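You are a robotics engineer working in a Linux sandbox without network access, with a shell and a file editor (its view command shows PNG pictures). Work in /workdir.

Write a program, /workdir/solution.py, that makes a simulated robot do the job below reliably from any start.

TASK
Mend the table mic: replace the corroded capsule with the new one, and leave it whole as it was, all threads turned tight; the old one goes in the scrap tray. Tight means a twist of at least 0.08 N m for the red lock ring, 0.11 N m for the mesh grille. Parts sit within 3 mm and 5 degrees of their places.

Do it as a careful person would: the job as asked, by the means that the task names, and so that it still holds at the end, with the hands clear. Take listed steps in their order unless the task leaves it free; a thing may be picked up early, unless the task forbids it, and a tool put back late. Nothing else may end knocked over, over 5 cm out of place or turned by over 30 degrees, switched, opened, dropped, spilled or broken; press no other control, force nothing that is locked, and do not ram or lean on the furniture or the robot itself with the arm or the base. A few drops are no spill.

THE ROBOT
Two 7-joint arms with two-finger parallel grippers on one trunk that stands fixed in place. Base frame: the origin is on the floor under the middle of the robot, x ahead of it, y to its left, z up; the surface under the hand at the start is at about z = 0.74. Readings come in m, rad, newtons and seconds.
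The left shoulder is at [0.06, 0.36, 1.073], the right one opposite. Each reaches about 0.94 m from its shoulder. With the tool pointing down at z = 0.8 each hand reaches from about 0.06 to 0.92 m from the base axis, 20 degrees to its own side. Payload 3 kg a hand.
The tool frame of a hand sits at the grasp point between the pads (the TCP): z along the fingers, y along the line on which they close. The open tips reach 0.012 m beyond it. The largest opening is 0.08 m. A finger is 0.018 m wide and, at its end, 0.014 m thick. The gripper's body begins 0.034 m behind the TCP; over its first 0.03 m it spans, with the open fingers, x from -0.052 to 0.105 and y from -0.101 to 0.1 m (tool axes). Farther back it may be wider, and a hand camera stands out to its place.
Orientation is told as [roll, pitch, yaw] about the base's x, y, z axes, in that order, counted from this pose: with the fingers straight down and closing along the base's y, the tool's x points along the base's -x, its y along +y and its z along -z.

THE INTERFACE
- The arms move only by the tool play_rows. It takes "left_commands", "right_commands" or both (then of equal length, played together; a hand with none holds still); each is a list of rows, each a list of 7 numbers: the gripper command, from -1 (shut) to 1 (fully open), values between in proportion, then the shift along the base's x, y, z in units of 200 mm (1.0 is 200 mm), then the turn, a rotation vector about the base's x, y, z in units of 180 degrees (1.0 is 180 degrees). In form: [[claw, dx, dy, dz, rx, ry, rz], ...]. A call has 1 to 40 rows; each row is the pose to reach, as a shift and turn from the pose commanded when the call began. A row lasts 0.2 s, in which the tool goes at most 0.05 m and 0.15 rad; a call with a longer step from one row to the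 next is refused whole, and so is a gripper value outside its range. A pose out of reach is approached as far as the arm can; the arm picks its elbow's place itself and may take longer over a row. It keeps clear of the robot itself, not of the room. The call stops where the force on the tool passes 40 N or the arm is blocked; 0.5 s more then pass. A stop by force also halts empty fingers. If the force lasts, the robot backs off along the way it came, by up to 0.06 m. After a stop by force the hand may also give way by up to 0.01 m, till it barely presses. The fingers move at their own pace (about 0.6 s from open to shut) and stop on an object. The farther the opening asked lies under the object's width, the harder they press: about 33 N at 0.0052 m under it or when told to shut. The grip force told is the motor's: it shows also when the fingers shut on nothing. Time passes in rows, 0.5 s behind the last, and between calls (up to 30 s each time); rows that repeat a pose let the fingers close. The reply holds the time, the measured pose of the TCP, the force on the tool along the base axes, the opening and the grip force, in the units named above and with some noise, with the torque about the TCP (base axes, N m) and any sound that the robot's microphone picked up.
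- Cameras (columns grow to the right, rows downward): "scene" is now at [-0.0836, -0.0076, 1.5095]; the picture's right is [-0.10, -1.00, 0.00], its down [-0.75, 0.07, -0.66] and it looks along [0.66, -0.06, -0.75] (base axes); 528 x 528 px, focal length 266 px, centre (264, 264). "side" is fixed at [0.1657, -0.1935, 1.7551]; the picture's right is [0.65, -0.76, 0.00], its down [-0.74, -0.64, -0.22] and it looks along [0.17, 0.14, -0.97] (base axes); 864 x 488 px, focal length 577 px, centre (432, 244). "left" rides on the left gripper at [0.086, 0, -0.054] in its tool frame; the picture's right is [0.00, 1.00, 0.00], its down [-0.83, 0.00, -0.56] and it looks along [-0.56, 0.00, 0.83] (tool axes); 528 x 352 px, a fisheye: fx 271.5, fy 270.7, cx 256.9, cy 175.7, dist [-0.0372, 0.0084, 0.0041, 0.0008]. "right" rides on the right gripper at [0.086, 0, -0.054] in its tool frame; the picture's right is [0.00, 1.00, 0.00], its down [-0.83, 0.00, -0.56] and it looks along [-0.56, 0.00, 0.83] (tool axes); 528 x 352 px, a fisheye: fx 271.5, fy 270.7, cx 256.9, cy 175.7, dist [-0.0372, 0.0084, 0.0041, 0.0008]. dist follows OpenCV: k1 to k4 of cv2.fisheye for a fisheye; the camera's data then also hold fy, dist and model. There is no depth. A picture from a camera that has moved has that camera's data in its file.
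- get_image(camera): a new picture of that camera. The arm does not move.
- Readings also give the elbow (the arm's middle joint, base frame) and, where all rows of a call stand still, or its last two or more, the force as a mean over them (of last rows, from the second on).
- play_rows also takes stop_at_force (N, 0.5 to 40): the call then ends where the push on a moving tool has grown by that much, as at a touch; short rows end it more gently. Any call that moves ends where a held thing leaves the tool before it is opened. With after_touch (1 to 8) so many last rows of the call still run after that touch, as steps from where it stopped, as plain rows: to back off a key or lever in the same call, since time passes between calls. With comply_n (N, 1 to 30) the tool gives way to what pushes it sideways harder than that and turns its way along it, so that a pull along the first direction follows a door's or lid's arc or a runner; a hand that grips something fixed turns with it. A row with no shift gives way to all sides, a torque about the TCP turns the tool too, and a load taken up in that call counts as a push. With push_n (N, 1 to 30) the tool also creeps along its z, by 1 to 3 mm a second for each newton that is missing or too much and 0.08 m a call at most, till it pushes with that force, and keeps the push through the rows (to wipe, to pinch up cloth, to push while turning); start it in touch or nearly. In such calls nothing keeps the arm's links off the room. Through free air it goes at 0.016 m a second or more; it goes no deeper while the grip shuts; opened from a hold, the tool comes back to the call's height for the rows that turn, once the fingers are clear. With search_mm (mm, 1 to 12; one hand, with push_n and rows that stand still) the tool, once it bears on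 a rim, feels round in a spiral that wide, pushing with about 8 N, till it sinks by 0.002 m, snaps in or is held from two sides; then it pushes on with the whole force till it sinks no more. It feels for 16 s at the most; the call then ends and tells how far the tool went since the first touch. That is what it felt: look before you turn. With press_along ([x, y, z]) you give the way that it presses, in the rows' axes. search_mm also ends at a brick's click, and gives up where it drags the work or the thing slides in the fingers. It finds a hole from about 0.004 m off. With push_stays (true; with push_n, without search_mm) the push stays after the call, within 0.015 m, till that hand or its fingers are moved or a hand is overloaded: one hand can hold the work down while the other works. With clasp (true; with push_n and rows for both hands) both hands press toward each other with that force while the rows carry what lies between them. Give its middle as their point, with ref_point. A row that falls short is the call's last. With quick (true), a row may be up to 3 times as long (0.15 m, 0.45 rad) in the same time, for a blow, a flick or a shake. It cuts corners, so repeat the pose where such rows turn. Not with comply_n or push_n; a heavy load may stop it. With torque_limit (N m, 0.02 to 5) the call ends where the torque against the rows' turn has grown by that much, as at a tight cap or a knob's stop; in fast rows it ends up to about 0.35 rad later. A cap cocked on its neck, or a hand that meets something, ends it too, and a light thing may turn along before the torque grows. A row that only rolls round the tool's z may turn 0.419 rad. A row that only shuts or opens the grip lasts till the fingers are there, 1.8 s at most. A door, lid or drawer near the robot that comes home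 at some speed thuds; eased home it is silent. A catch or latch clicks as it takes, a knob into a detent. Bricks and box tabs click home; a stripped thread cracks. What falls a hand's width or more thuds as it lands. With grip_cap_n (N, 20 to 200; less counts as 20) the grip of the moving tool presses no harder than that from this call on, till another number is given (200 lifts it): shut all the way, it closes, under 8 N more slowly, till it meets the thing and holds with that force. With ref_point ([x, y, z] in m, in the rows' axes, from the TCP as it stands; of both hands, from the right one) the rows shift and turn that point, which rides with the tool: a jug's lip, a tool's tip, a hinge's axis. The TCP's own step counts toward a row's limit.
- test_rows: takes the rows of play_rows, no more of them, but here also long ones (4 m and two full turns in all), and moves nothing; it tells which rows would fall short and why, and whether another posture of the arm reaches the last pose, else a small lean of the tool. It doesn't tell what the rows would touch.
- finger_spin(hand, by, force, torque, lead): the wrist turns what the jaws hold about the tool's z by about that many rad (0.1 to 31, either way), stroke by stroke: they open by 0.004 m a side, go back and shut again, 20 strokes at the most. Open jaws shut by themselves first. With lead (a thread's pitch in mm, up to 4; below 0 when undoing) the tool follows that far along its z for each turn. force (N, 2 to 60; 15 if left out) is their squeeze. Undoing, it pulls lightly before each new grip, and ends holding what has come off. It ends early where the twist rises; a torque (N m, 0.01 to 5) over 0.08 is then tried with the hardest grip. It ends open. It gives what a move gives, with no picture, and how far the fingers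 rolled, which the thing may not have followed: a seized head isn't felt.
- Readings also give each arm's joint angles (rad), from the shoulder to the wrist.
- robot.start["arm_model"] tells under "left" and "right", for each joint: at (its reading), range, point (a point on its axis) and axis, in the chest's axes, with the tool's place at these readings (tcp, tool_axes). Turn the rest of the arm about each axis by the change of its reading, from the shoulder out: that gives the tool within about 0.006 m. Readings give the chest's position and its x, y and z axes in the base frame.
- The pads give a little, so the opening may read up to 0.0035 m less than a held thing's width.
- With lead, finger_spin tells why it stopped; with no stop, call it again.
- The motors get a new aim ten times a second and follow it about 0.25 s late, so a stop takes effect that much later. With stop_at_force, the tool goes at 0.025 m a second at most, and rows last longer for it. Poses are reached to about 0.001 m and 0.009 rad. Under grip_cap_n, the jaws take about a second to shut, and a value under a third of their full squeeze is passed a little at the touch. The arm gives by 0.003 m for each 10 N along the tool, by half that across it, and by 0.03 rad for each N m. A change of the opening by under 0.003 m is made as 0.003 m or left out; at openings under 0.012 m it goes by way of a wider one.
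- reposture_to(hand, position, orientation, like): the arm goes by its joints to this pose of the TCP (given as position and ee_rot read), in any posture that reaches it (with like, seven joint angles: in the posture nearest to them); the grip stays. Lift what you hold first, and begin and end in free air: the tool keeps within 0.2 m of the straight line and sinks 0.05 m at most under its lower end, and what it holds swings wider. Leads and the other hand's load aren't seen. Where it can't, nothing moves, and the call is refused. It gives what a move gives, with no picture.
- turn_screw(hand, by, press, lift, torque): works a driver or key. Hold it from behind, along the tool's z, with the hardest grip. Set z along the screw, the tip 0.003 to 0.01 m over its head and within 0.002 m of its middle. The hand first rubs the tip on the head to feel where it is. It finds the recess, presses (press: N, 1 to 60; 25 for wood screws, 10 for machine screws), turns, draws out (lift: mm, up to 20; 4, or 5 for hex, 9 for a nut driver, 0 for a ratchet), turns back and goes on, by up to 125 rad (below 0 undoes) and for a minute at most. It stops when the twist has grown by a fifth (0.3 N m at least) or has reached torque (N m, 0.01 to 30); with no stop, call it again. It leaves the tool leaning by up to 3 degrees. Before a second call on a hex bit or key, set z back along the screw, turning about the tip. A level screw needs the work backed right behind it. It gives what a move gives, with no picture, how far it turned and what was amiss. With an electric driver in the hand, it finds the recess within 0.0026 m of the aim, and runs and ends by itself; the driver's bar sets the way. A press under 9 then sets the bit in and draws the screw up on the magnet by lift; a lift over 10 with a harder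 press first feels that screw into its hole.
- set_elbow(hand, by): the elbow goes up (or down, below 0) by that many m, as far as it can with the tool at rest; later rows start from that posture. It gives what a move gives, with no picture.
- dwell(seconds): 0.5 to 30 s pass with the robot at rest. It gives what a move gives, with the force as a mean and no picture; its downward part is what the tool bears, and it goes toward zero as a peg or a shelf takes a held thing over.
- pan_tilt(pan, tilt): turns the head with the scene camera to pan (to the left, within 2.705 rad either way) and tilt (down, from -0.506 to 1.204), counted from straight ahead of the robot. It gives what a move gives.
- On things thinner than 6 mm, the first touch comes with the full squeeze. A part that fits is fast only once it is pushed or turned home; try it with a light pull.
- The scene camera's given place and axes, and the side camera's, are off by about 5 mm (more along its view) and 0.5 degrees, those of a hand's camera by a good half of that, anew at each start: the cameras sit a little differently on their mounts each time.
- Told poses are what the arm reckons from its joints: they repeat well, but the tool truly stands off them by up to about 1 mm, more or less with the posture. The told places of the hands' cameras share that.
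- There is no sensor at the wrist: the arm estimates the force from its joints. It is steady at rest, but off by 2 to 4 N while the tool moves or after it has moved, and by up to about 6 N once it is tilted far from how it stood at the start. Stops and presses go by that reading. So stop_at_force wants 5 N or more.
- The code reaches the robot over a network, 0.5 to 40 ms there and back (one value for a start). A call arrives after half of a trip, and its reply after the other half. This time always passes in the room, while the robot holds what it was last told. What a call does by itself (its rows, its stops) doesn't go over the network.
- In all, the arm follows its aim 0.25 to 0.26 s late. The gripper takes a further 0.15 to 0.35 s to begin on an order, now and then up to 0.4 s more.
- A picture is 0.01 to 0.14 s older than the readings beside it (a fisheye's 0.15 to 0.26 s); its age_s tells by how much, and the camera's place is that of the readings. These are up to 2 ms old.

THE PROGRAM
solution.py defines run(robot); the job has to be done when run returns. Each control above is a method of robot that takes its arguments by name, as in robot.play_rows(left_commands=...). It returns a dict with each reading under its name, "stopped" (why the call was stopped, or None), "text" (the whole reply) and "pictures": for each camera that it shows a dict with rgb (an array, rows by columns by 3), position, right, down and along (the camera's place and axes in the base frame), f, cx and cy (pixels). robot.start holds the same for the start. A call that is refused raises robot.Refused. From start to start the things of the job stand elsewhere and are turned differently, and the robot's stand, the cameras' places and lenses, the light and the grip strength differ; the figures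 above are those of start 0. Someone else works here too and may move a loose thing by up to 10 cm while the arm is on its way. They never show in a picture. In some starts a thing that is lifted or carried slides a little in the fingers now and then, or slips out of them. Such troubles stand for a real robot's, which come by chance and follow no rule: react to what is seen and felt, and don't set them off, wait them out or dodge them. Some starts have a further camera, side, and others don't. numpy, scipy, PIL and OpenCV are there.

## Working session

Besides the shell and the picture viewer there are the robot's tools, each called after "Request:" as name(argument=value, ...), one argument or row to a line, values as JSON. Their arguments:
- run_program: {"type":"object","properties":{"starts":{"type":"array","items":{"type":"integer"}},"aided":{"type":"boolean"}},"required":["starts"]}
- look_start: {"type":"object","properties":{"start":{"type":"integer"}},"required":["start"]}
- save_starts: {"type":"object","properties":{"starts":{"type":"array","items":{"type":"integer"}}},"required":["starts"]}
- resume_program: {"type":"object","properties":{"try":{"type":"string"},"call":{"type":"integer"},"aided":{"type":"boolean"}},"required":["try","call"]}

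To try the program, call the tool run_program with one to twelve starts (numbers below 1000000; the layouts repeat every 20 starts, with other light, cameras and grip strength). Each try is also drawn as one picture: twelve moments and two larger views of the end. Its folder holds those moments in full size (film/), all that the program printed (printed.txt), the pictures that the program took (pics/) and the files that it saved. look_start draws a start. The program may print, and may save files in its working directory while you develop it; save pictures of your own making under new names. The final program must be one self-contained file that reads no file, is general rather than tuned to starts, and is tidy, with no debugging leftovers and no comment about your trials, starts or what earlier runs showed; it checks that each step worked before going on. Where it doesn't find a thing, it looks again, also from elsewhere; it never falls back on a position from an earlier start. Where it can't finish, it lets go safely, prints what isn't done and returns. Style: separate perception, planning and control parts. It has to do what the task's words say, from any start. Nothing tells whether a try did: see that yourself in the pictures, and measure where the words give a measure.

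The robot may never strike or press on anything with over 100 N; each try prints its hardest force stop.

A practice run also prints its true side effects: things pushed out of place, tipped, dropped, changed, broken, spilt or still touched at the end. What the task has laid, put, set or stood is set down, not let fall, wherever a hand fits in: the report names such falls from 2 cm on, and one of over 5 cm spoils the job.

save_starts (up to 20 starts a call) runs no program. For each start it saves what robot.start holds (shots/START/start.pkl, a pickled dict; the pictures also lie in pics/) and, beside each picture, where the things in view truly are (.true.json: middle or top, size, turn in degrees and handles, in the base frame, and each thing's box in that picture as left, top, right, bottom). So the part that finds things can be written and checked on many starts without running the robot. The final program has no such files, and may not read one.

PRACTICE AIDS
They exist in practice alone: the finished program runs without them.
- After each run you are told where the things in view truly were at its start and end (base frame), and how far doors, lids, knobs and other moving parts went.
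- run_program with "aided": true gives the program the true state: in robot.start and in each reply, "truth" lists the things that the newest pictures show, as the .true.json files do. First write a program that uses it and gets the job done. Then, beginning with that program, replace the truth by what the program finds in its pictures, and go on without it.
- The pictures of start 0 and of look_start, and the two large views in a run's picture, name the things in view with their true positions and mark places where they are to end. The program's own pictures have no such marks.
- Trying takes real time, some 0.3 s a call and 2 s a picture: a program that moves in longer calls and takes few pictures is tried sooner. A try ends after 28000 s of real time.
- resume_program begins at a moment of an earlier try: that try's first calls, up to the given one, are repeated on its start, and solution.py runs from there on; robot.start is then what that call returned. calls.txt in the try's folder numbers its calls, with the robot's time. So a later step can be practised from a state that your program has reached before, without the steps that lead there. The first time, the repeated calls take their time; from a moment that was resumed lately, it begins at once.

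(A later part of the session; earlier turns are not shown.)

```bash
cd /workdir && cat src/c_percept.py src/c_qfind.py
```

```text
# ======================================================================================
# Perception
# ======================================================================================

def ramp(x, low, high):
    return np.clip((x - low) / (high - low), 0, 1)


def sample(image, pixels):
    """Bilinear look-up of an image at an array of pixels."""
    grid = pixels.reshape(-1, pixels.shape[-2], 2).astype(np.float32)
    values = cv2.remap(image, grid, None, cv2.INTER_LINEAR, borderMode=cv2.BORDER_REPLICATE)
    return values.reshape(pixels.shape[:-1] + image.shape[2:])


class Photo:
    """What is read from a picture's pixels alone: how well they match each colour, and edges."""

    def __init__(self, rgb):
        rgb = rgb.astype(np.float32)
        height, width = rgb.shape[:2]
        self.size = np.array([width, height])
        rgb *= 90 / max(np.median(rgb[height // 8:-height // 3, width // 5:-width // 5]), 10)
        white = np.median(rgb[-height // 25:, width // 4:-width // 4], axis=(0, 1)) + 10
        rgb *= np.clip(white.mean() / white, 0.8, 1.25)
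        self.image = cv2.GaussianBlur(rgb, (0, 0), 0.7)
        soft = cv2.GaussianBlur(rgb, (0, 0), 1.1)
        dx, dy = cv2.Sobel(soft, -1, 1, 0) / 8, cv2.Sobel(soft, -1, 0, 1) / 8
        self.tensor = np.dstack([(dx * dx).sum(2), (dx * dy).sum(2), (dy * dy).sum(2)])
        r, g, b = np.moveaxis(soft, 2, 0)
        warm, red, light = (r - b) / (r + b + 12), (r - g) / (r + g + 12), (r + g + b) / 3
        plain = ramp(warm, -0.19, -0.11) * ramp(warm, 0.2, 0.1)
        yellow = ramp(red, 0.3, 0.2)
        speckle = cv2.blur(np.abs(rgb.mean(2) - cv2.medianBlur(rgb.mean(2), 5)), (3, 3))
        grain = cv2.medianBlur(np.minimum(16 * speckle, 255).astype(np.uint8), 11)
        self.colours = {
            "blue": ramp(warm, -0.09, -0.17),
            "gold": ramp(warm, 0.22, 0.42) * yellow * ramp(light, 25, 40),
            "wood": ramp(warm, 0.05, 0.15) * ramp(warm, 0.5, 0.38) * yellow * ramp(light, 55, 80),
            "olive": ramp(warm, 0.02, 0.08) * ramp(warm, 0.4, 0.27) * yellow * ramp(light, 145, 115),
            "red": ramp(red, 0.08, 0.2) * ramp(g - b, 0.5 * (r - g), 0.3 * (r - g) - 1e-3),
            "dark": ramp(warm, -0.22, -0.12) * ramp(warm, 0.3, 0.18) * ramp(light, 100, 65),
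            "grey": plain * ramp(light, 35, 55),
            "mesh": plain * ramp(grain / (np.median(grain) + 2), 1.4, 2.6),
        }

    def edge_strength(self, pixels, normals):
        """0 to 1: how clearly an edge runs across the normal at each pixel."""
        xx, xy, yy = np.moveaxis(sample(self.tensor, pixels), -1, 0)
        across = np.maximum(xx * normals[..., 0] ** 2 + 2 * xy * normals[..., 0] * normals[..., 1]
                            + yy * normals[..., 1] ** 2, 0)
        return np.sqrt(across) / (np.sqrt(across) + 6) * (across / (xx + yy + 1e-3)) ** 2

    def nearest_edges(self, pixels, normals, reach):
        """For each pixel, the offset along its normal of the best edge within reach, and a weight."""
        step = 0.25
        offsets = np.arange(-reach - 1, reach + 1.01, step)
        line = pixels[:, None] + normals[:, None] * offsets[:, None]
        along = (normals[:, ::-1] * [-1, 1])[:, None]
        profile = sum(sample(self.image, line + k * along) for k in (-1.3, 0, 1.3)) / 3
        slope = np.linalg.norm(profile[:, 4:] - profile[:, :-4], axis=2)
        offsets, inner = offsets[3:-3], slope[:, 1:-1]
        merit = inner * (inner >= slope[:, 2:]) * (inner >= slope[:, :-2]) * np.exp(-0.5 * (offsets / reach) ** 2)
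        rows, best = np.arange(len(pixels)), merit.argmax(1)
        level_ = 0.75 * inner[rows, best][:, None]
        crest = np.maximum(inner - level_, 0) * (np.abs(offsets - offsets[best][:, None]) <= 1)
        found = (crest * offsets).sum(1) / (crest.sum(1) + 1e-9)
        return found, ramp(inner[rows, best], 2, 12) * (merit[rows, best] > 0)


class View:
    """A picture with its camera's place, and the hands that may stand in the way."""

    def __init__(self, picture, hands=(), error=np.zeros(6), photo=None):
        self.picture, self.hands, self.error = picture, hands, error
        self.photo = photo or Photo(picture["rgb"])
        told = Rotation.from_matrix(np.array([picture[k] for k in ("right", "down", "along")]).T).as_matrix()
        self.eye = picture["position"] + told @ error[:3]
        self.axes = told @ rotation(error[3:])
        self.focal = np.array([picture["f"], picture.get("fy", picture["f"])])
        self.centre = np.array([picture["cx"], picture["cy"]])
        self.height_doubt = 0.5 * MM if error.any() else 5 * MM

    def corrected(self, by):
        return View(self.picture, self.hands, self.error + by, self.photo)

    def _image_radius(self, angle):
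        if self.picture.get("model") != "fisheye":
            return np.tan(np.minimum(angle, 1.5))
        return angle * np.polyval([*self.picture["dist"][::-1], 1], angle ** 2)

    def project(self, points):
        local = (points - self.eye) @ self.axes
        off_axis = np.hypot(local[..., 0], local[..., 1]) + 1e-12
        scale = self._image_radius(np.arctan2(off_axis, local[..., 2])) / off_axis
        return self.centre + self.focal * local[..., :2] * scale[..., None]

    def on_plane(self, pixels, z):
        """Where the rays of pixels meet the level plane at height z."""
        flat = (pixels - self.centre) / self.focal
        angles = np.linspace(0, 1.45, 400)
        angle = np.interp(np.linalg.norm(flat, axis=-1, keepdims=True), self._image_radius(angles), angles)
        rays = np.concatenate([unit(flat) * np.sin(angle), np.cos(angle)], -1) @ self.axes.T
        return self.eye + rays * (z - self.eye[2]) / np.minimum(rays[..., 2:], -1e-3)

    def pixel_size(self, point):
        return np.linalg.norm(point - self.eye) / self.focal[0]

    def shows(self, points, bodies=()):
        pixels = self.project(points)
        seen = ((pixels > 4) & (pixels < self.photo.size - 5)).all(-1)
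        for blocker in (*self.hands, *bodies):
            seen[seen] = ~blocker.hides(points[seen], self.eye)
        return seen

    def outline(self, body, bodies, spacing=3.0):
        """The visible outline of a body: its points, and its normals in the picture."""
        points, tangents = body.outline(self.eye, spacing * self.pixel_size(body.middle))
        seen = self.shows(points, bodies)
        points, tangents = points[seen], tangents[seen]
        along = unit(self.project(points + 1e-5 * tangents) - self.project(points))
        return points, along[:, ::-1] * [1, -1]

    def spill(self, body, colour):
        """How much of a colour there is just outside a body's silhouette."""
        hull = cv2.convexHull(np.round(self.project(body.cloud())).astype(np.int32))
        outside = cv2.fillConvexPoly(np.ones(self.photo.size[::-1], np.uint8), hull, 0)
        band = np.abs(cv2.distanceTransform(outside, cv2.DIST_L2, 3) - 3.5) < 1.5
        return self.photo.colours[colour][band].sum() / (band.sum() + 1)

    def likeness(self, bodies, shifts, others=()):
        """How well the bodies, moved together by each of the shifts, explain edges and colours."""
        edges, colours = [], []
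        for body in bodies:
            points, normals = self.outline(body, [*bodies, *others], 4.0)
            if len(points):
                edges.append(self.photo.edge_strength(self.project(points + shifts[:, None]), normals))
            points, names = body.skin(self.eye, max(5 * self.pixel_size(body.middle), body.shape.radius / 5))
            seen = self.shows(points, [*bodies, *others])
            for name in set(names[seen]):
                pixels = self.project(points[seen & (names == name)] + shifts[:, None])
                colours.append(sample(self.photo.colours[name], pixels))
        if not colours or sum(e.shape[1] for e in edges) < 12:
            return np.zeros(len(shifts))
        return np.hstack(edges).mean(1) * (0.25 + 0.75 * np.hstack(colours).mean(1))


def fit(scene, sigma, reaches=(3, 2, 1.5, 1.5)):
    """Adjusts parameters, 0 +- sigma at first, till the outlines of a scene lie on its pictures' edges.

    scene(x) lists (view, bodies to fit, other bodies in the way).
    Returns x and the share of the outlines that found an edge.
    """
    sigma = np.asarray(sigma, float)
    x = np.zeros(len(sigma))
    for reach in reaches:
        marks, weights = [], []
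        for i, (view, bodies, others) in enumerate(scene(x)):
            for j, body in enumerate(bodies):
                points, normals = view.outline(body, [*bodies, *others])
                if len(points):
                    pixels = view.project(points)
                    offsets, weight = view.photo.nearest_edges(pixels, normals, reach)
                    marks.append((i, j, body.axis, points - body.base, normals, (pixels * normals).sum(1) + offsets))
                    weights.append(weight)
        if not marks:
            return x, 0.0

        def misfit(x):
            moved, gaps = scene(x), []
            for i, j, axis, points, normals, edge in marks:
                view, body = moved[i][0], moved[i][1][j]
                pixels = view.project(body.base + points @ swing(axis, body.axis).T)
                gaps.append((pixels * normals).sum(1) - edge)
            return np.concatenate(gaps)

        gaps, weights = misfit(x), np.concatenate(weights)
        slopes = np.stack([(misfit(x + d) - gaps) / 1e-6 for d in 1e-6 * np.eye(len(x))], 1)
        change = np.zeros(len(x))
        for _ in range(6):
            trust = weights / (1 + ((gaps + slopes @ change) / (0.35 * reach)) ** 2) ** 2
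            change = -np.linalg.solve(slopes.T @ (slopes * trust[:, None]) + np.diag(sigma ** -2),
                                      slopes.T @ (trust * gaps) + x / sigma ** 2)
        x = x + change
    return x, np.mean((weights > 0.2) & (np.abs(gaps + slopes @ change) < 0.8))


def square(reach, step):
    """Level shifts on a square grid."""
    ticks = step * np.arange(-round(reach / step), round(reach / step) + 1)
    return np.array([(x, y, 0.0) for x in ticks for y in ticks])


def top_view(view, colour, centre, reach, cell):
    """A colour map laid onto the level plane through centre; returns it and its cells' places."""
    ticks = np.arange(-reach, reach, cell)
    places = centre + np.stack([*np.meshgrid(ticks, ticks), np.zeros((len(ticks),) * 2)], -1)
    pixels = view.project(places)
    inside = ((pixels > 0) & (pixels < view.photo.size - 1)).all(-1)
    return sample(view.photo.colours[colour], pixels) * inside, places


def patches(mask, smallest):
    """The connected patches of a mask, largest first, as masks."""
    _, labels, stats, _ = cv2.connectedComponentsWithStats(mask.astype(np.uint8))
    areas = stats[1:, cv2.CC_STAT_AREA]
    return [labels == i + 1 for i in np.argsort(-areas)[:8] if areas[i] >= smallest]


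def find_slabs(view, colour, centre, reach, cell):
    """The rectangles that coloured patches cover on a level plane, largest first."""
    share, places = top_view(view, colour, centre, reach, cell)
    mask = cv2.morphologyEx((share > 0.5).astype(np.uint8), cv2.MORPH_OPEN, np.ones((3, 3)))
    for patch in patches(mask, (0.04 / cell) ** 2):
        (x, y), size, angle = cv2.minAreaRect(places[patch][:, :2].astype(np.float32))
        heading = angle * DEG + (size[0] > size[1]) * np.pi / 2
        if patch.sum() * cell ** 2 > 0.55 * size[0] * size[1]:
            yield Slab([x, y, centre[2]], (heading + np.pi / 2) % np.pi - np.pi / 2, np.sort(size) / 2)


def find_board(view, height):
    slabs = find_slabs(view, "blue", np.array([0.55, 0.0, height]), 0.75, 3 * MM)
    return next((slab for slab in slabs if 0.12 < slab.half[0] < 0.2 and 0.24 < slab.half[1] < 0.36), None)


def find_tray(view, bench):
    for slab in find_slabs(view, "red", bench.board.centre + UP * bench.TRAY_RIM * 0.7, 0.45, 1.5 * MM):
        surplus = slab.half - bench.TRAY_HALF
        if (surplus > -4 * MM).all() and (surplus < 10 * MM).all() and bench.board.margin(slab.centre) > -0.12:
            return Slab(slab.centre, slab.heading, bench.TRAY_HALF)
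    return None


def match_mic(view, bench, guesses, others, height_doubt):
    """Fits the mic to a view from the best of some guesses; returns its place, its likeness and the edge share."""
    rated = []
    for guess in guesses:
        shifts = square(12 * MM, max(1.3 * view.pixel_size(guess), 0.7 * MM))
        mic, *parts = stack = bench.stack(guess)
        likeness = (view.likeness([mic], shifts, [*parts, *others]) + view.likeness(stack, shifts, others)) / 2
        rated.append((likeness.max(), guess + shifts[likeness.argmax()]))
    likeness, guess = max(rated, key=lambda pair: pair[0])
    x, share = fit(lambda x: [(view, bench.stack(guess + x), others)], [3 * MM, 3 * MM, height_doubt])
    NOTE("mic", likeness, share, x)
    return guess + x, likeness, share


def find_mic(view, bench, others=()):
    """The middle of the mic's foot, a dark disc on the blue board, or None."""
    cell = 2.5 * MM
    dark, places = top_view(view, "dark", bench.board.centre, 0.42, cell)
    blue, _ = top_view(view, "blue", bench.board.centre, 0.42, cell)
    radius = np.hypot(*np.mgrid[-28:29, -28:29]) * cell
    disc, rim = (radius < 0.053) & (radius > 0.03), (radius > 0.058) & (radius < 0.07)
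    merit = cv2.filter2D(dark, -1, disc / disc.sum()) * cv2.filter2D(blue, -1, rim / rim.sum())
    merit *= bench.board.margin(places) > -0.02
    guesses = [places.reshape(-1, 3)[merit.argmax()]]
    guesses += [] if bench.mic is None else [np.r_[bench.mic[:2], bench.board.centre[2]]]
    rises = (0,) if view.error.any() else np.arange(-15, 16, 5) * MM
    guesses = [view.on_plane(view.project(guess), guess[2] + rise) for guess in guesses for rise in rises]
    mic, likeness, share = match_mic(view, bench, guesses, others, view.height_doubt)
    expected = bench.mic is not None and apart(mic, bench.mic) < 4 * MM
    in_sight = max(view.shows(body.cloud()).mean() for body in bench.stack(mic)) > 0.3
    return mic if in_sight and likeness > 0.2 and share > (0.35 if expected else 0.45) else None


def resting_axes(name):
    """The ways in which a thing can rest on a level top."""
    if name not in PARTS:
        return [UP]
    slope = PARTS[name].slope
    lying = [level(heading) * np.cos(slope) + UP * np.sin(slope) for heading in np.arange(0, TURN, 12 * DEG)]
    return [UP, -UP, *lying]


def coloured_spots(view, bench, name, colour):
    """Pixels in the middle of patches of a colour that no known thing accounts for."""
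    mask = cv2.morphologyEx((view.photo.colours[colour] > 0.5).astype(np.uint8), cv2.MORPH_OPEN, np.ones((3, 3)))
    places = view.on_plane(np.stack([columns, rows], 1), bench.board.centre[2])
    keep = bench.board.margin(places) > {"grey": 0.004, "mesh": -0.07, "olive": -0.07}.get(colour, -0.25)
    keep &= (bench.before_leaflet(places) > -0.03) & (bench.board.local(places)[:, 0] > -bench.board.half[0] - 0.07)
    if bench.tray and colour == "red":
        keep &= bench.tray.margin(view.on_plane(np.stack([columns, rows], 1), bench.tray.centre[2])) < -0.008
    keep[keep] = view.shows(places[keep], bench.bodies(but=name))
    mask[rows[~keep], columns[~keep]] = 0
    spots = []
    for patch in patches(mask, 12):
        spot = np.argwhere(patch).mean(0)[::-1]
        area = patch.sum() * view.pixel_size(view.on_plane(spot, bench.board.centre[2])) ** 2
        size = area / (2 * SHAPES[name].radius * SHAPES[name].height)
        if 0.12 < size < 5:
            spots.append((abs(np.log(size)), spot))
    return cheapest(spots)[:3]


def refine(view, body, others):
    """Fits a resting thing closely to the picture; returns it and how well it matches, 1 for a clear match."""
    turns = np.zeros((2, 3)) if body.stands else np.array([UP, np.cross(UP, body.axis)])

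    def moved(x):
        return body.moved(x[:3], x[3:] @ turns)

    x, share = fit(lambda x: [(view, [moved(x)], others)], [3 * MM, 3 * MM, view.height_doubt / 3, 0.15, 0.01])
    body, colour = moved(x), colour_of(body.name)
    match = share * view.likeness([body], np.zeros((1, 3)), others)[0] / CLEAR_MATCH[body.name]
    match *= 1 if colour == "grey" else 1 - 2 * view.spill(body, colour)
    return body, match * ramp(view.shows(body.cloud(), others).mean(), 0.4, 0.8)


def colour_of(name):
    return PARTS[name].colour if name in PARTS else "wood"


def find_thing(view, bench, name, enough=1.0):
    """A loose thing that rests on the board or the table, or None."""
    colour, known, others = colour_of(name), bench.loose.get(name), bench.bodies(but=name)
    spots = coloured_spots(view, bench, name, colour)
    spots += coloured_spots(view, bench, name, "mesh") if name == "grille" else []
    guesses = [known] if known else []
    for spot, axis in itertools.product(spots, resting_axes(name)):
        place = view.on_plane(spot, bench.board.centre[2] + 0.01)
        body = Body(name, place, axis)
        body = body.moved(UP * (bench.ground(place) - body.lowest))
        points, colours = body.skin(view.eye, body.shape.radius / 4)
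        if (colours == colour).any():
            middle = points[colours == colour].mean(0)
            guesses.append(body.moved(view.on_plane(spot, middle[2]) - middle))
    rated = []
    for body in guesses:
        shifts = square(0.45 * body.shape.radius, max(1.3 * view.pixel_size(body.middle), body.shape.radius / 18))
        near = [other for other in others if apart(other.middle, body.middle) < 0.2]
        likeness = view.likeness([body], shifts, near)
        rated.append((-likeness.max(), body.moved(shifts[likeness.argmax()])))
    ranked, fitted = cheapest(rated), []
    for rest, count in ((-1, 1), (0, 3), (1, 2)):
        fitted += [refine(view, body, others) for body in [b for b in ranked if round(b.axis[2]) == rest][:count]]

    merits = [match * (1.4 if known and body.rests_like(known) else 1) for body, match in fitted]
    DRAW((fitted, colour, others))
    NOTE(name, [(round(float(m), 1), b.axis.round(1).tolist()) for b, m in fitted if m > 0.5 * max(merits)])
    return fitted[np.argmax(merits)][0] if fitted and max(merits) > enough else None


def height_on_mic(view, bench, name):
    """How far over its seat a part sits that has slid squarely down onto the mic, or None if it has not."""
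    others = [body for body in bench.stack() if body.name != name]
    rises = np.arange(-2, 22, 0.5) * MM
    rated = [(view.likeness([bench.seated(name, group.mean())], np.outer(group - group.mean(), UP), others), group)
             for group in np.array_split(rises, 4)]
    likeness, rise = max((row.max(), group[row.argmax()]) for row, group in rated)
    x, share = fit(lambda x: [(view, [bench.seated(name, rise).moved(x)], others)], [0.4 * MM, 0.4 * MM, 2 * MM])
    NOTE("on mic", name, likeness, share, (rise + x[2]) * 1000, x * 1000)
    return rise + x[2] if likeness * share > 0.08 and not sticks(name, rise + x[2]) else None


def find_on_mic(view, bench, name):
    """A part that has fallen onto the mic, squarely or cocked, or None."""
    stack, seated = bench.stack(), bench.seated(name)
    sideways = np.outer(np.arange(-6, 7, 1.5) * MM, unit(np.cross(UP, seated.middle - view.eye)))
    shifts = (sideways[:, None] + np.outer(np.arange(-6, 6) * MM, UP)).reshape(-1, 3)
    turns = [np.zeros(3)] + [level(heading) * tilt for tilt in np.arange(12, 61, 12) * DEG
                             for heading in np.arange(0, TURN, 0.25 / np.sin(tilt))]
    rated = []
    for rise, turn in itertools.product(np.arange(4 * MM, bench.hover_place()[2] - seated.base[2], 12 * MM), turns):
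        body = seated.moved(UP * rise, turn)
        likeness = view.likeness([body], shifts, stack)
        rated.append((-likeness.max(), body.moved(shifts[likeness.argmax()])))
    fitted = []
    for guess in cheapest(rated)[:4]:
        x, share = fit(lambda x, guess=guess: [(view, [guess.moved(x[:3], x[3:])], stack)], [1.5 * MM] * 3 + [4 * DEG] * 3)
        body = guess.moved(x[:3], x[3:])
        fitted.append((share * view.likeness([body], np.zeros((1, 3)), stack)[0] / CLEAR_MATCH[name], body))
    match, body = max(fitted, key=lambda pair: pair[0])
    NOTE("fallen on mic", name, match, (body.middle - seated.middle) * 1000, np.degrees(angle_between(body.axis, UP)))
    DRAW(body)
    return body if match > 1 else None


def mic_is_lifted(view, bench, lift, held):
    """Whether the mic's foot has come up along with the hand."""
    rises = np.arange(-1 * MM, lift + 2 * MM, 1 * MM)
    shifts = np.vstack([square(1.5 * MM, 0.75 * MM) + UP * rise for rise in rises])
    likeness = view.likeness([Body("mic", bench.mic)], shifts, [held])
    NOTE("lifted", likeness.max(), shifts[likeness.argmax()] * 1000)
    return shifts[likeness.argmax(), 2] > lift / 2


def calibrate(views, mics, bench):
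    """From views of the mic, finds how a hand camera sits off its told place, and where the mic is.

    Returns None if the views do not agree.
    """
    system = np.vstack([np.hstack([np.eye(3), -view.axes]) for view in views])
    first = np.linalg.lstsq(system, np.concatenate(mics), rcond=None)[0]
    mic, error = first[:3], np.r_[first[3:], 0, 0, 0]
    wobble = [0.15 * MM if abs(view.hands[0].pose.angles[1]) < 5 * DEG else 0.4 * MM for view in views]

    def scene(x):
        return [(view.corrected(error + x[:6] + np.r_[own, 0, 0, 0]), bench.stack(mic + x[6:9]), ())
                for view, own in zip(views, x[9:].reshape(-1, 3))]

    x, share = fit(scene, [3 * MM] * 3 + [0.3 * DEG] * 3 + [3 * MM] * 3 + list(np.repeat(wobble, 3)), (3, 2, 2, 1.5, 1.5))
    NOTE("calibration", (error + x[:6]) * 1000, mic + x[6:9], share, np.abs(x[9:]).max() * 1000)
    if share < 0.55 or np.abs(x[9:]).max() > 1.5 * MM:
        return None
    return error + x[:6], mic + x[6:9]


def find_in_hand(views, pinch, body, stack):
    """Looks for a held part that may have slid and tipped between the pads.

    Returns it as the first view, the holding hand's, and the last view each place it, and its likeness.
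    """
    ticks = np.arange(-15, 16) * 0.8 * MM
    slides = ticks[:, None, None] * unit(np.cross(pinch, UP)) + ticks[:, None] * UP
    shifts = (slides[..., None, :] + np.outer([-0.7, 0, 0.7], pinch) * MM).reshape(-1, 3)
    rated = []
    for tip in np.arange(-28, 29, 4) * DEG:
        tipped = body.moved(np.zeros(3), pinch * tip)
        maps = [view.likeness([tipped], shifts, stack).reshape(len(ticks), -1, 3).max(2) for view in views]
        likeness = np.sqrt(cv2.dilate(maps[0], np.ones((7, 5))) * maps[-1])
        likeness *= 1 - 6 * np.linalg.norm(slides, axis=-1) - 0.2 * abs(tip)
        best = slides.reshape(-1, 3)[likeness.argmax()]
        near = maps[0] * (np.abs(slides - best)[..., 2] < 2 * MM) * (apart(slides, best) < 3 * MM)
        rated.append((tipped.moved(slides.reshape(-1, 3)[near.argmax()]), tipped.moved(best), likeness.max()))
    return max(rated, key=lambda entry: entry[2])


def is_in_hand(view, pinch, body):
    """Whether the holding hand's view shows the foam between the pads."""
    likeness = find_in_hand([view], pinch, body, [])[-1]
    NOTE("in hand", likeness)
    return likeness > 0.45


def sight_mating(view, bench, mic, body, pinch, leeway):
    """Fits the mic and a held part to one view; returns the part's offset from the mic, its axis and the edge share."""
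    frame = np.array([pinch, np.cross(UP, pinch), UP])

    def scene(x):
        part = body.moved(x[6:9] @ frame, x[9:] @ frame[:2])
        return [(view.corrected(np.r_[0, 0, 0, x[:3]]), [*bench.stack(mic + x[3:6]), part], ())]

    sigma = [0.15 * DEG] * 3 + [1.5 * MM] * 3 + [leeway * MM, 2 * MM, 2 * MM, 2 * DEG, leeway * DEG]
    x, share = fit(scene, sigma, (2.5, 2, 1.5, 1.5))
    DRAW(scene(x))
    bodies = scene(x)[0][1]
    return bodies[-1].base - bodies[0].base, bodies[-1].axis, share


def measure_mating(own, other, bench, pose, body):
    """Places a held part and the mic against each other, by the holding hand's view and another.

    A picture tells little of depth, so each view is trusted only across its line of sight.
    Returns the mic's place and the part, or None.
    """
    mics = [None, find_mic(other, bench, [body])]
    if mics[1] is None:
        return None
    mics[0], _, share = match_mic(own, bench, [mics[1] + UP * rise * MM for rise in range(-3, 4)], [body], 1 * MM)
    if share < 0.35:
        return None
    across = np.array([unit(np.cross(UP, body.base - view.eye)) for view in (own, other)])
    shift = across[0] * ((mics[0] - mics[1]) @ across[0]) + UP * (bench.mic - mics[1])[2]
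    other, mics[1] = other.corrected(np.r_[shift @ other.axes, 0, 0, 0]), mics[1] + shift
    pinch, leeway = pose.axes[:, 1], 0.01 if PARTS[body.name].squash else 1
    *parts, likeness = find_in_hand([own, other], pinch, body, bench.stack(mics[1]))
    offsets, axes, shares = map(np.array, zip(*[sight_mating(view, bench, mic, part, pinch, leeway)
                                                for view, mic, part in zip((own, other), mics, parts)]))
    NOTE("mating", likeness, shares, offsets.ravel() * 1000, (mics[0] - mics[1]) * 1000)
    if likeness < 0.15 or shares.mean() < 0.4:
        return None
    offset, axis = (np.r_[np.linalg.solve(across[:, :2], (across * seen).sum(1)), seen[1, 2]] for seen in (offsets, axes))
    return mics[1], Body(body.name, mics[1] + offset, axis)
```

```bash
cd /workdir && cat src/c_rplan.py src/d_control.py
```

```text
# ======================================================================================
# Planning
# ======================================================================================

Plan = namedtuple("Plan", ["arm", "poses", "opening"], defaults=[Hand.WIDEST])

HOVER = 55 * MM  # how far the hand stands back from a thing while it looks at it
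LEEWAY = 15 * MM  # how much wider than a thing the fingers open


def strain(arm, pose):
    """How awkward a pose is for an arm: about 0 when it is easy, 1 at the end of its reach."""
    upper_arm, forearm_length, wrist_offset, hand_length = 0.327, 0.393, 0.088, 0.207
    x, _, z = pose.axes.T
    flange = pose.position - hand_length * z - arm.shoulder
    back = -level(heading_of(flange))
    for _ in range(2):
        wrist = flange + wrist_offset * back
        span = np.linalg.norm(wrist)
        dip = np.arccos(np.clip((span ** 2 + forearm_length ** 2 - upper_arm ** 2) / (2 * span * forearm_length), 0, 1))
        below = unit(wrist * wrist[2] / span ** 2 - UP)
        forearm = np.cos(dip - 0.1) * wrist / span + np.sin(dip - 0.1) * below
        back = unit(z * (forearm @ z) - forearm)
    bend = z @ (np.cos(dip - 0.1) * below - np.sin(dip - 0.1) * wrist / span)
    roll = np.arctan2(np.cross(x, back) @ z, x @ back)
    roll += TURN * np.round((pose.yaw - heading_of(flange) - roll) / TURN)
    to_limit = min(roll - arm.roll_range[0], arm.roll_range[1] - roll)
    across = max(-arm.sign * pose.position[1], -arm.sign * (flange + arm.shoulder)[1])
    return max(abs(span - 0.46) / 0.25, 1 - bend / 0.5, 1.1 - to_limit, (across - 0.2) / 0.08)


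def yaws(arm, position, step, through=0.0):
    """Evenly spaced yaws that the wrist allows at a position."""
    low, high = arm.yaw_range(position, 0.1)
    return through + step * np.arange(np.ceil((low - through) / step), (high - through) / step)


def backed_off(pose, distance=HOVER):
    return pose.shifted(-distance * pose.axes[:, 2])


def grip_pose(body, yaw, pitch=0.0):
    """The pose that grips a part and leaves its lower end free."""
    axes = Pose(body.base, yaw, pitch).axes
    if abs(axes[:, 1] @ body.axis) > 0.7:
        return Pose(body.middle, yaw, pitch)
    if body.is_upside_down:
        return Pose(body.point(max(0.46 * body.shape.height, 9 * MM) - Hand.extent(axes, body.axis)), yaw, pitch)
    return Pose(body.point(PARTS[body.name].free + Hand.extent(axes, -body.axis)), yaw, pitch)


def span_between_pads(body, pose):
    across = abs(pose.axes[:, 1] @ body.axis)
    return across * body.shape.height + np.sqrt(1 - across ** 2) * 2 * body.shape.radius


def grips_deep_enough(body, pose):
    """Whether the fingertips reach below the top of a standing part or the axis of a lying one."""
    brink = body.middle[2] + body.stands * body.shape.height / 2
    return pose.position[2] - Hand.extent(pose.axes, -UP) < brink - 4 * MM


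def gripped(body, pose):
    """How a part lies in the tool frame once the pads have centred it, and its width there."""
    held = body.in_tool(pose)
    by_its_ends = abs(held.axis[1]) > 0.7
    axis = unit(held.axis * ([0, 1, 0] if by_its_ends else [1, 0, 1]))
    width = 2 * body.shape.radius - 1 * MM if body.is_upside_down else PARTS[body.name].width
    width = body.shape.height if by_its_ends else width
    return Body(body.name, held.middle * [1, 0, 1] - axis * body.shape.height / 2, axis), width


class Obstacles:
    """All that a hand has to keep clear of."""

    MARGINS = np.array([1.5, 2, 1.5, 2, 7, 10]) * MM
    GROUND_MARGINS = np.array([0.5, 2, 0.5, 2, 4, 10]) * MM
    TRUNK_FRONT = 0.05

    def __init__(self, bench, bodies, hands=()):
        self.bench = bench
        self.things = np.vstack([body.cloud() for body in bodies] + [bench.tray_cloud(), np.zeros(3)])
        self.hands = np.vstack([hand.cloud() for hand in hands] + [np.zeros(3)])

    def ground_clearance(self, corners):
        return ((corners[..., 2] - self.bench.ground(corners, 8 * MM)).min(1) - self.GROUND_MARGINS).min()

    def clearance(self, pose, opening, held=None):
        """The least room left round a hand and its load; negative if there is too little."""
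        hand = Hand(pose, opening)
        corners = hand.corners()
        if self.ground_clearance(corners) < 0:
            return -1.0
        gaps = [(hand.distances(self.things) - self.MARGINS).min(), hand.distances(self.hands).min() - 20 * MM,
                self.bench.before_leaflet(corners).min() - 10 * MM, corners[..., 0].min() - self.TRUNK_FRONT]
        if held:
            gaps.append(held.in_base(pose).distance(self.things).min() - 2 * MM)
        return min(gaps)

    def allow(self, poses, opening, held=None, room=0.0):
        path = poses[:1] + between(poses, 0.025, 0.2)
        return all(self.clearance(pose, opening, held) >= room for pose in path[::-1])


class Planner:
    """Proposes plans, best first: the poses of a step, from the one at which it begins."""

    def __init__(self, bench, arms):
        self.bench, self.arms = bench, arms
        self.missed_grasps = []

    def safe_height(self, pose, held):
        """The height of the TCP at which hand and load pass over everything."""
        lowest = Hand(pose, Hand.WIDEST).corners()[..., 2].min()
        if held:
            lowest = min(lowest, held.in_base(pose).lowest)
        return pose.position[2] - lowest + self.bench.top() + 22 * MM

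    def from_above(self, pose, held=None):
        return [pose.at_height(max(pose.position[2], self.safe_height(pose, held))), pose]

    def routes(self, arm, goal):
        """Ways to a goal: up, across and down."""
        start = arm.aim
        if start.is_near(goal, 15 * MM, 15 * DEG):
            yield [goal]
            return
        obstacles = Obstacles(self.bench, [], [other.hand for other in self.arms if other is not arm])
        room = min(0, obstacles.clearance(self.from_above(start, arm.held)[0], Hand.WIDEST) - 1 * MM)
        upright = [Pose(pose.position, pose.yaw) for pose in (start, goal)]
        for stops in ([start, goal], [start, *upright, goal]):
            height = max(self.safe_height(pose, arm.held) for pose in [start, *between(stops, 1, 0.2)])
            route = [pose.at_height(max(height, pose.position[2])) for pose in stops]
            if obstacles.allow(route, Hand.WIDEST, room=room):
                yield route + [goal]

    def looks(self, arms, target, distance, yaw, pitch):
        """Poses for a picture of a place, as near to the wanted yaw and pitch as may be."""
        obstacles, rated = Obstacles(self.bench, self.bench.bodies()), []
        for arm, less in itertools.product(arms, np.arange(0, 1.01, 1 / 3)):
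            for choice in yaws(arm, target, 20 * DEG, yaw):
                pose = Hand.looking_at(target, distance, choice, pitch * (1 - less))
                pose = self.from_above(pose)[0]
                effort = strain(arm, pose)
                if effort < 0.97:
                    rated.append((effort ** 4 + less + 2 * abs(choice - yaw), Plan(arm, [pose])))
        return (plan for plan in cheapest(rated) if obstacles.allow(plan.poses, plan.opening))

    def grasps(self, arms, body, obstacles, turns, pitches):
        """Grasps of a loose part at some pitches and, if it lies, at some turns from its heading."""
        rated = []
        for arm, pitch in itertools.product(arms, pitches):
            choices = yaws(arm, body.middle, 15 * DEG) if body.stands else np.concatenate(
                [yaws(arm, body.middle, TURN, heading_of(body.axis) + turn) for turn in turns])
            for yaw in choices:
                pose = grip_pose(body, yaw, pitch)
                hand = Hand(pose, span_between_pads(body, pose) + LEEWAY)
                pose = pose.shifted(UP * max(1.3 * MM - obstacles.ground_clearance(hand.corners()), 0))
                effort = max(strain(arm, pose), strain(arm, backed_off(pose)))
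                if effort < 0.97 and grips_deep_enough(body, pose):
                    skew = 0 if body.stands else abs(np.sin(2 * (yaw - heading_of(body.axis))))
                    away = 0 if arm.aim.is_near(backed_off(pose), 15 * MM, 4 * DEG) else 0.25
                    missed = sum(pose.is_near(miss, 15 * MM, 10 * DEG) for miss in self.missed_grasps)
                    cost = effort ** 4 + 1.5 * abs(pitch - pitches[0]) + skew + away + 0.05 * abs(yaw - arm.aim.yaw)
                    rated.append((cost + missed + 0.6 * arms.index(arm), (arm, pose)))
        for leeway, room in ((LEEWAY, 4 * MM), (0.6 * LEEWAY, 0)):
            for arm, pose in cheapest(rated):
                opening = min(span_between_pads(body, pose) + leeway, Hand.WIDEST)
                if obstacles.allow([*self.from_above(backed_off(pose)), pose], opening, room=room) \
                        and obstacles.allow(self.from_above(pose), opening, room=room):
                    yield Plan(arm, [backed_off(pose), pose], opening)

    def grasps_to_carry(self, arms, body):
        turns = (np.arange(4)[:, None] * 90 + [0, -14, 14]).ravel() * DEG
        obstacles = Obstacles(self.bench, self.bench.bodies(but=body.name))
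        return self.grasps(arms, body, obstacles, turns, np.array([0, 12, -12, 24, -22, 34, -29, 44, 54]) * DEG)

    def grasps_to_mount(self, arms, body):
        """Grasps from which the part can be put on the mic without being set down in between."""
        pitches = [0] if body.is_upside_down else [0, 12, -12, 24] if body.stands else [34, 28, 22, 16]
        obstacles = Obstacles(self.bench, self.bench.bodies(but=body.name))
        for plan in self.grasps(arms, body, obstacles, [0.0], np.array(pitches) * DEG):
            if body.is_upside_down or next(self.mountings(plan.arm, *gripped(body, plan.poses[-1])), None):
                yield plan

    def lies_well(self, arms, body):
        """Whether a part could be picked up for mounting from here, even after rolling a little."""
        rolled = [body.moved(np.zeros(3), UP * turn) for turn in (0, -0.3, 0.3)]
        return all(next(self.grasps_to_mount(arms, place), None) for place in rolled)

    def liftings(self, arm, body):
        """Grasps along the axis of a part that is cocked on the mic."""
        tilt, rated = angle_between(body.axis, UP), []
        for sign in (1, -1):
            for yaw in yaws(arm, body.middle, TURN, heading_of(sign * body.axis)):
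                pose = grip_pose(body, yaw, sign * tilt)
                opening = 2 * body.shape.radius + 1.5 * LEEWAY
                rated.append((strain(arm, pose), Plan(arm, [backed_off(pose), pose], opening)))
        obstacles = Obstacles(self.bench, self.bench.bodies())
        return (plan for plan in cheapest(rated) if obstacles.allow(plan.poses, plan.opening))

    def offerings(self, arm):
        """Poses in which a hand holds a part out to the other one."""
        for x, spin in itertools.product((0.46, 0.5), (-45, 45)):
            place = np.array([x, 0.0, self.bench.top() + 0.13])
            axes = rotation([0, spin * DEG, 0]) @ Pose(place, 0, 0, -arm.sign * 90 * DEG).axes
            yield Plan(arm, [Pose.of(place, axes, 0)])

    def takings(self, arm, giver):
        """Ways to take a part from the far end, with the fingers across those that hold it."""
        body, (x, y, z), rated = giver.load, giver.pose.axes.T, []
        for side in (1, -1):
            pose = Pose.of(body.point(PARTS[body.name].free + Hand.TIP + 2 * MM), np.array([side * y, side * x, -z]).T, 0)
            rated.append((abs(pose.yaw), Plan(arm, [backed_off(pose, 0.12), pose], 2 * body.shape.radius + LEEWAY)))
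        return cheapest(rated)

    def mountings(self, arm, held, width):
        """Ways to lower a held part onto the mic."""
        bench, rated = self.bench, []
        seat = bench.seated(held.name).base
        for yaw in yaws(arm, seat, 15 * DEG):
            poses = [carrying(held, base, yaw) for base in (bench.hover_place(), seat)]
            effort = max(strain(arm, pose) for pose in poses)
            tilt = angle_between(poses[0].axes[:, 2], -UP)
            if effort < 0.95 and (tilt < 0.5 or arm.sign * poses[0].axes[1, 2] < -0.3):
                rated.append((effort ** 4 + 0.3 * abs(yaw + arm.sign * min(tilt * 1.4, 1.5)), poses))
        obstacles = Obstacles(bench, [bench.stack()[0]] + [b for b in bench.loose.values() if b.name != held.name])
        for hover, home in cheapest(rated):
            if obstacles.allow([hover, home, backed_off(home)], width + LEEWAY, room=-1.5 * MM):
                yield Plan(arm, [hover, home, backed_off(home)])

    def watchings(self, arm, plan):
        """Poses from which an arm sees the other one's mounting from the side."""
        bench, rated = self.bench, []
        hands = [Hand(pose, plan.arm.hand.opening) for pose in plan.poses]
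        target = bench.hover_place() - UP * 25 * MM
        marks = bench.hover_place() + np.array([(0, 0, -12), *[15 * level(a) for a in range(6)]]) * MM
        for yaw, pitch, distance in itertools.product(yaws(arm, target, 15 * DEG), (-42, -32, -20, -5),
                                                      (0.18, 0.21, 0.24, 0.27, 0.3)):
            if arm.sign * np.sin(yaw) < -0.3:
                pose = Hand.looking_at(target, distance, yaw, pitch * DEG)
                hidden = hands[0].hides(marks, pose.to_base(Hand.CAMERA)).mean()
                effort, across = strain(arm, pose), abs(np.sin(yaw - plan.poses[0].yaw))
                if effort < 0.95 and across > 0.4:
                    rated.append((effort ** 4 + hidden + 5 * distance / across + pitch / 200, pose))
        obstacles = Obstacles(bench, bench.bodies(), hands)
        return (Plan(arm, [pose]) for pose in cheapest(rated)
                if obstacles.allow(self.from_above(pose), Hand.WIDEST, room=2 * MM))

    def settings_down(self, arm, spots, suits=lambda body: True):
        """Ways to set a held part down, as it was picked up, at one of some (cost, place) pairs."""
        bench, held, rated = self.bench, arm.held, []
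        for cost, spot in spots:
            for yaw in yaws(arm, spot, 30 * DEG, bench.board.heading):
                pose = Pose(spot, yaw, *arm.held_lean)
                body = held.in_base(pose)
                pose = pose.shifted((spot - body.middle) * [1, 1, 0] + UP * (bench.ground(spot) - body.lowest))
                effort = max(strain(arm, pose), strain(arm, backed_off(pose)))
                if effort < 0.95:
                    rated.append((cost + 4 * effort ** 4 + 0.1 * abs(yaw - arm.aim.yaw), pose))
        obstacles, opening = Obstacles(bench, bench.bodies()), arm.held_width + LEEWAY
        for pose in cheapest(rated):
            poses = self.from_above(pose.shifted(UP * 2 * MM), held)
            if obstacles.allow(poses, opening, held, 5 * MM) and suits(held.in_base(pose)) \
                    and obstacles.allow([poses[1], backed_off(pose)], opening):
                yield Plan(arm, [poses[0], pose])

    def free_spots(self, name, to_clear=None):
        """Places on the board, each with a cost for being in the way, above all of a place to be cleared."""
        bench = self.bench
        spots = bench.board.grid(0.025, 0.045)
        cost = 2 * apart(spots, bench.mic) + 1.5 * ramp(bench.board.local(spots)[:, 0], 0.07, 0.16)
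        cost += (4 if name == "grille" else 1.5) * ramp(bench.board.local(spots)[:, 0], 0.02, -0.11)
        cost += 10 * ramp(bench.tray.margin(spots), -0.05, -0.03)
        if to_clear is not None:
            cost += 30 * ramp(apart(spots, to_clear), 0.21, 0.15)
        if name != "new capsule":
            cost += 3 * ramp(bench.mic[1] - spots[:, 1], -0.08, 0.02)
        things = [(body.name, body.middle) for body in [bench.stack()[0], *bench.loose.values()]]
        for other, place in things + [("tray", bench.tray.centre)]:
            room = 0.15 if {name, other} & {"mic", "grille", "new capsule"} else 0.085
            cost += (room / (apart(spots, place) + 1e-3)) ** 4
        return [(cost[i], spots[i]) for i in np.argsort(cost)[:80]]


# ======================================================================================
# Control
# ======================================================================================

class Arm:
    """One arm: turns poses into rows and keeps track of what it was told, holds and reads."""

    MAX_ROWS = 40
    HOME_JOINTS = [-0.4, -0.5, 0.0, 2.5, 0.0, 1.15, -0.4]

    def __init__(self, robot, side, sounds):
        self.robot, self.side, self.sounds = robot, side, sounds
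        self.sign = 1 if side == "left" else -1
        self.reply = robot.start
        model = robot.start["arm_model"][side]
        chest = np.array(robot.start["chest axes"]).T
        self.shoulder = robot.start["chest position"] + chest @ model["point"][0]
        self.roll_range = np.sort(self.sign * np.array(model["range"][6]))
        self.home = Pose(self.shoulder + [0.36, self.sign * 0.15, 0.02], 0.0)
        self.camera_error, self.position_error = np.zeros(6), np.zeros(3)
        self.opening = Hand.WIDEST
        self.held, self.held_width, self.held_lean = None, 0.0, np.zeros(2)
        position = np.array(self.read("position"))
        self.aim = Pose(position, heading_of(position - self.shoulder) + self.sign * self.read("joint angles")[6])
        self.aim = self.pose

    def read(self, name):
        return self.reply[f"{self.side}_{name}"]

    @property
    def pose(self):
        axes = Rotation.from_euler("xyz", self.read("ee_rot")).as_matrix() @ FINGERS_DOWN
        return Pose.of(self.read("position") - self.position_error, axes, self.aim.yaw)

    @property
    def hand(self):
        return Hand(self.pose, self.read("width"))

    @property
    def load(self):
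        return self.held.in_base(self.pose)

    @property
    def is_home(self):
        return self.aim.is_near(self.home, 0.02, 0.1)

    @property
    def is_wound_up(self):
        """Whether the shoulder joints have drifted far against each other, which costs reach."""
        return abs(self.read("joint angles")[2]) > 1.0

    def unwind(self):
        """At home, takes up the usual posture again."""
        with contextlib.suppress(self.robot.Refused):
            self.reply = self.robot.reposture_to(hand=self.side, position=self.home.position.tolist(),
                                                 orientation=[0.0, 0.0, 0.0], like=self.HOME_JOINTS)
            self.aim = self.pose

    def correct_position(self, error):
        """Takes off all further readings how far the arm misjudges its place."""
        self.position_error = self.position_error + error
        self.aim = self.aim.shifted(-error)

    def yaw_range(self, position, margin):
        """The yaws that the wrist allows at a position."""
        return heading_of(position - self.shoulder) + self.roll_range + [margin, -margin]

    def picture(self):
        picture = self.robot.get_image(camera=self.side)["pictures"][self.side]
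        return {**picture, "position": picture["position"] - self.position_error}

    def _rows(self, path):
        rows, last = [], np.zeros(3)
        for pose, opening in path:
            turn = Rotation.from_matrix(pose.axes @ self.aim.axes.T).as_rotvec()
            last = min((turn + k * TURN * unit(turn) for k in (0, -1, 1)), key=lambda t: np.linalg.norm(t - last))
            row = 2 * opening / Hand.WIDEST - 1, *(pose.position - self.aim.position) / 0.2, *last / np.pi
            rows.append([float(value) for value in row])
        return {f"{self.side}_commands": rows}

    def _steady(self, poses):
        return [(pose, self.opening) for pose in poses]

    def _play(self, path, **options):
        """Plays rows of (pose, opening); returns why they were stopped, or None."""
        while path:
            piece = path[:self.MAX_ROWS]
            self.reply = self.robot.play_rows(**self._rows(piece), **options)
            self.sounds += re.findall(r"snap|pop|crack", " ".join(re.findall(r"heard.*", self.reply["text"])))
            stopped, short = self.reply["stopped"], "out of reach" in self.reply["text"]
            self.aim, self.opening = piece[-1]
            if stopped or short:
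                axes = self.pose.axes
                self.aim = min((pose for pose, _ in piece), key=lambda pose: np.linalg.norm(pose.axes - axes))
                self.aim = self.pose
            if self.held and not self.feels(self.held.name, self.held_width):
                raise self.loss()
            if short:
                raise Setback(f"the {self.side} hand fell short of a pose")
            if stopped and "left the tool" not in stopped:
                return stopped
            path = path[int(re.search(r"row (\d+)", stopped)[1]) if stopped else len(piece):]
            if stopped and path:
                path = self._steady(between([self.aim, path[0][0]], 0.02, 0.1)) + path[1:]
        return None

    def loss(self):
        body, self.held = self.load, None
        return Lost(body, f"the {body.name} slipped out of the fingers")

    def reaches(self, poses):
        path = self._steady(between([self.aim, *poses], 0.25, 0.6))
        try:
            return len(path) <= self.MAX_ROWS and "short" not in self.robot.test_rows(**self._rows(path))["text"]
        except self.robot.Refused:
            return False

    def go(self, *poses, step=0.04, rest=0, learn=0.3):
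        """Moves through free air and rests for some rows; learns a share of how far it ends off its aim."""
        path = []
        for start, end in zip([self.aim, *poses], poses):
            if end is poses[-1] or not start.is_near(end, 0.5 * MM, 0.5 * DEG):
                path += path[-1:] + between([start, end], step, 0.14)
        stopped = self._play(self._steady(path + path[-1:] * rest))
        if stopped:
            raise Setback(f"the {self.side} hand was {stopped}")
        self.aim = self.aim.toward(self.pose, learn)

    def settle(self, goal):
        """Comes to rest at a nearby pose as exactly as the joints allow."""
        for _ in range(3):
            if apart(self.pose.position, goal.position) < 0.45 * MM and self.pose.is_near(goal, 1 * MM, 0.5 * DEG):
                return
            self.go(goal, step=0.008, rest=2, learn=0.7)

    def feel(self, goal, force=7.0, step=5 * MM):
        """Moves until it meets something; returns whether it did."""
        return bool(self._play(self._steady(between([self.aim, goal], step, 0.05)), stop_at_force=force))

    def touch(self, goal, step=5 * MM):
        """Like feel, but makes sure that a stop was no whim of the force reading."""
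        for _ in range(4):
            start = self.aim
            if not self.feel(goal, step=step):
                return False
            if start.is_near(self.aim, 1.5 * MM, 1):
                break
            step = min(step, 1.5 * MM)
        return True

    def reach_for(self, name, pose):
        """Feels its way to the pose in which it is to grip a part."""
        if self.touch(pose) and not self.aim.is_near(pose, 2.5 * MM, 1):
            raise Setback(f"the fingers met something on their way to the {name}")

    def set_opening(self, opening):
        """Opens or shuts the fingers, and lets go of what they held; returns the width reached."""
        self.held = None
        if abs(min(opening, Hand.WIDEST) - self.opening) > 1 * MM:
            self._play([(self.aim, min(opening, Hand.WIDEST))])
        return self.read("width")

    def feels(self, name, width):
        """Whether the fingers bear on something as wide as a part; a soft part cannot be felt."""
        if PARTS[name].squash:
            return True
        return abs(self.read("width") - width) < 3.5 * MM and self.read("gripper_force") > 0.35

    def shut_on(self, name, width=None):
        """Grips a part, gently if it is soft, and makes sure that it is there."""
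        part, before = PARTS[name], self.opening
        width = width or part.width
        self.set_opening(width - part.squash if part.squash else 0)
        if part.squash:
            self._play(self._steady([self.aim] * 2))
        if not self.feels(name, width):
            self.set_opening(before)
            raise Setback(f"the fingers did not close on the {name}")

    def hold(self, held, lean=(0.0, 0.0)):
        """Takes note of a part in the fingers, given in the tool frame, and of the lean at which it would rest."""
        self.held, self.held_width, self.held_lean = held, self.read("width"), lean

    def roll_back(self, pose, opening):
        """Opens, and rolls to a pose on the same upright axis."""
        start = pose.yawed(self.aim.yaw)
        path = [self.aim, *between([self.aim, start], 5 * MM, 0.05), *between([start, pose], 1, 0.41)]
        if self._play([(p, opening) for p in path]):
            raise Setback(f"the {self.side} hand met something while it rolled back")

    def twist(self, pose, rate, **options):
        """Rolls to a pose on the same upright axis by rate a row; returns whether it was stopped."""
        start = pose.yawed(self.aim.yaw)
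        path = between([self.aim, start], 5 * MM, 0.05) + between([start, pose], 1, rate)
        return bool(self._play(self._steady(path), **options))

    def torque(self):
        """The twist on the resting hand about the upright."""
        return self.read("wrist_torque")[2]

    def release_twist(self, opening):
        """Opens the fingers without moving the arm; returns the twist that they bore."""
        loaded = self.torque()
        self.set_opening(opening)
        return loaded - self.torque()
```

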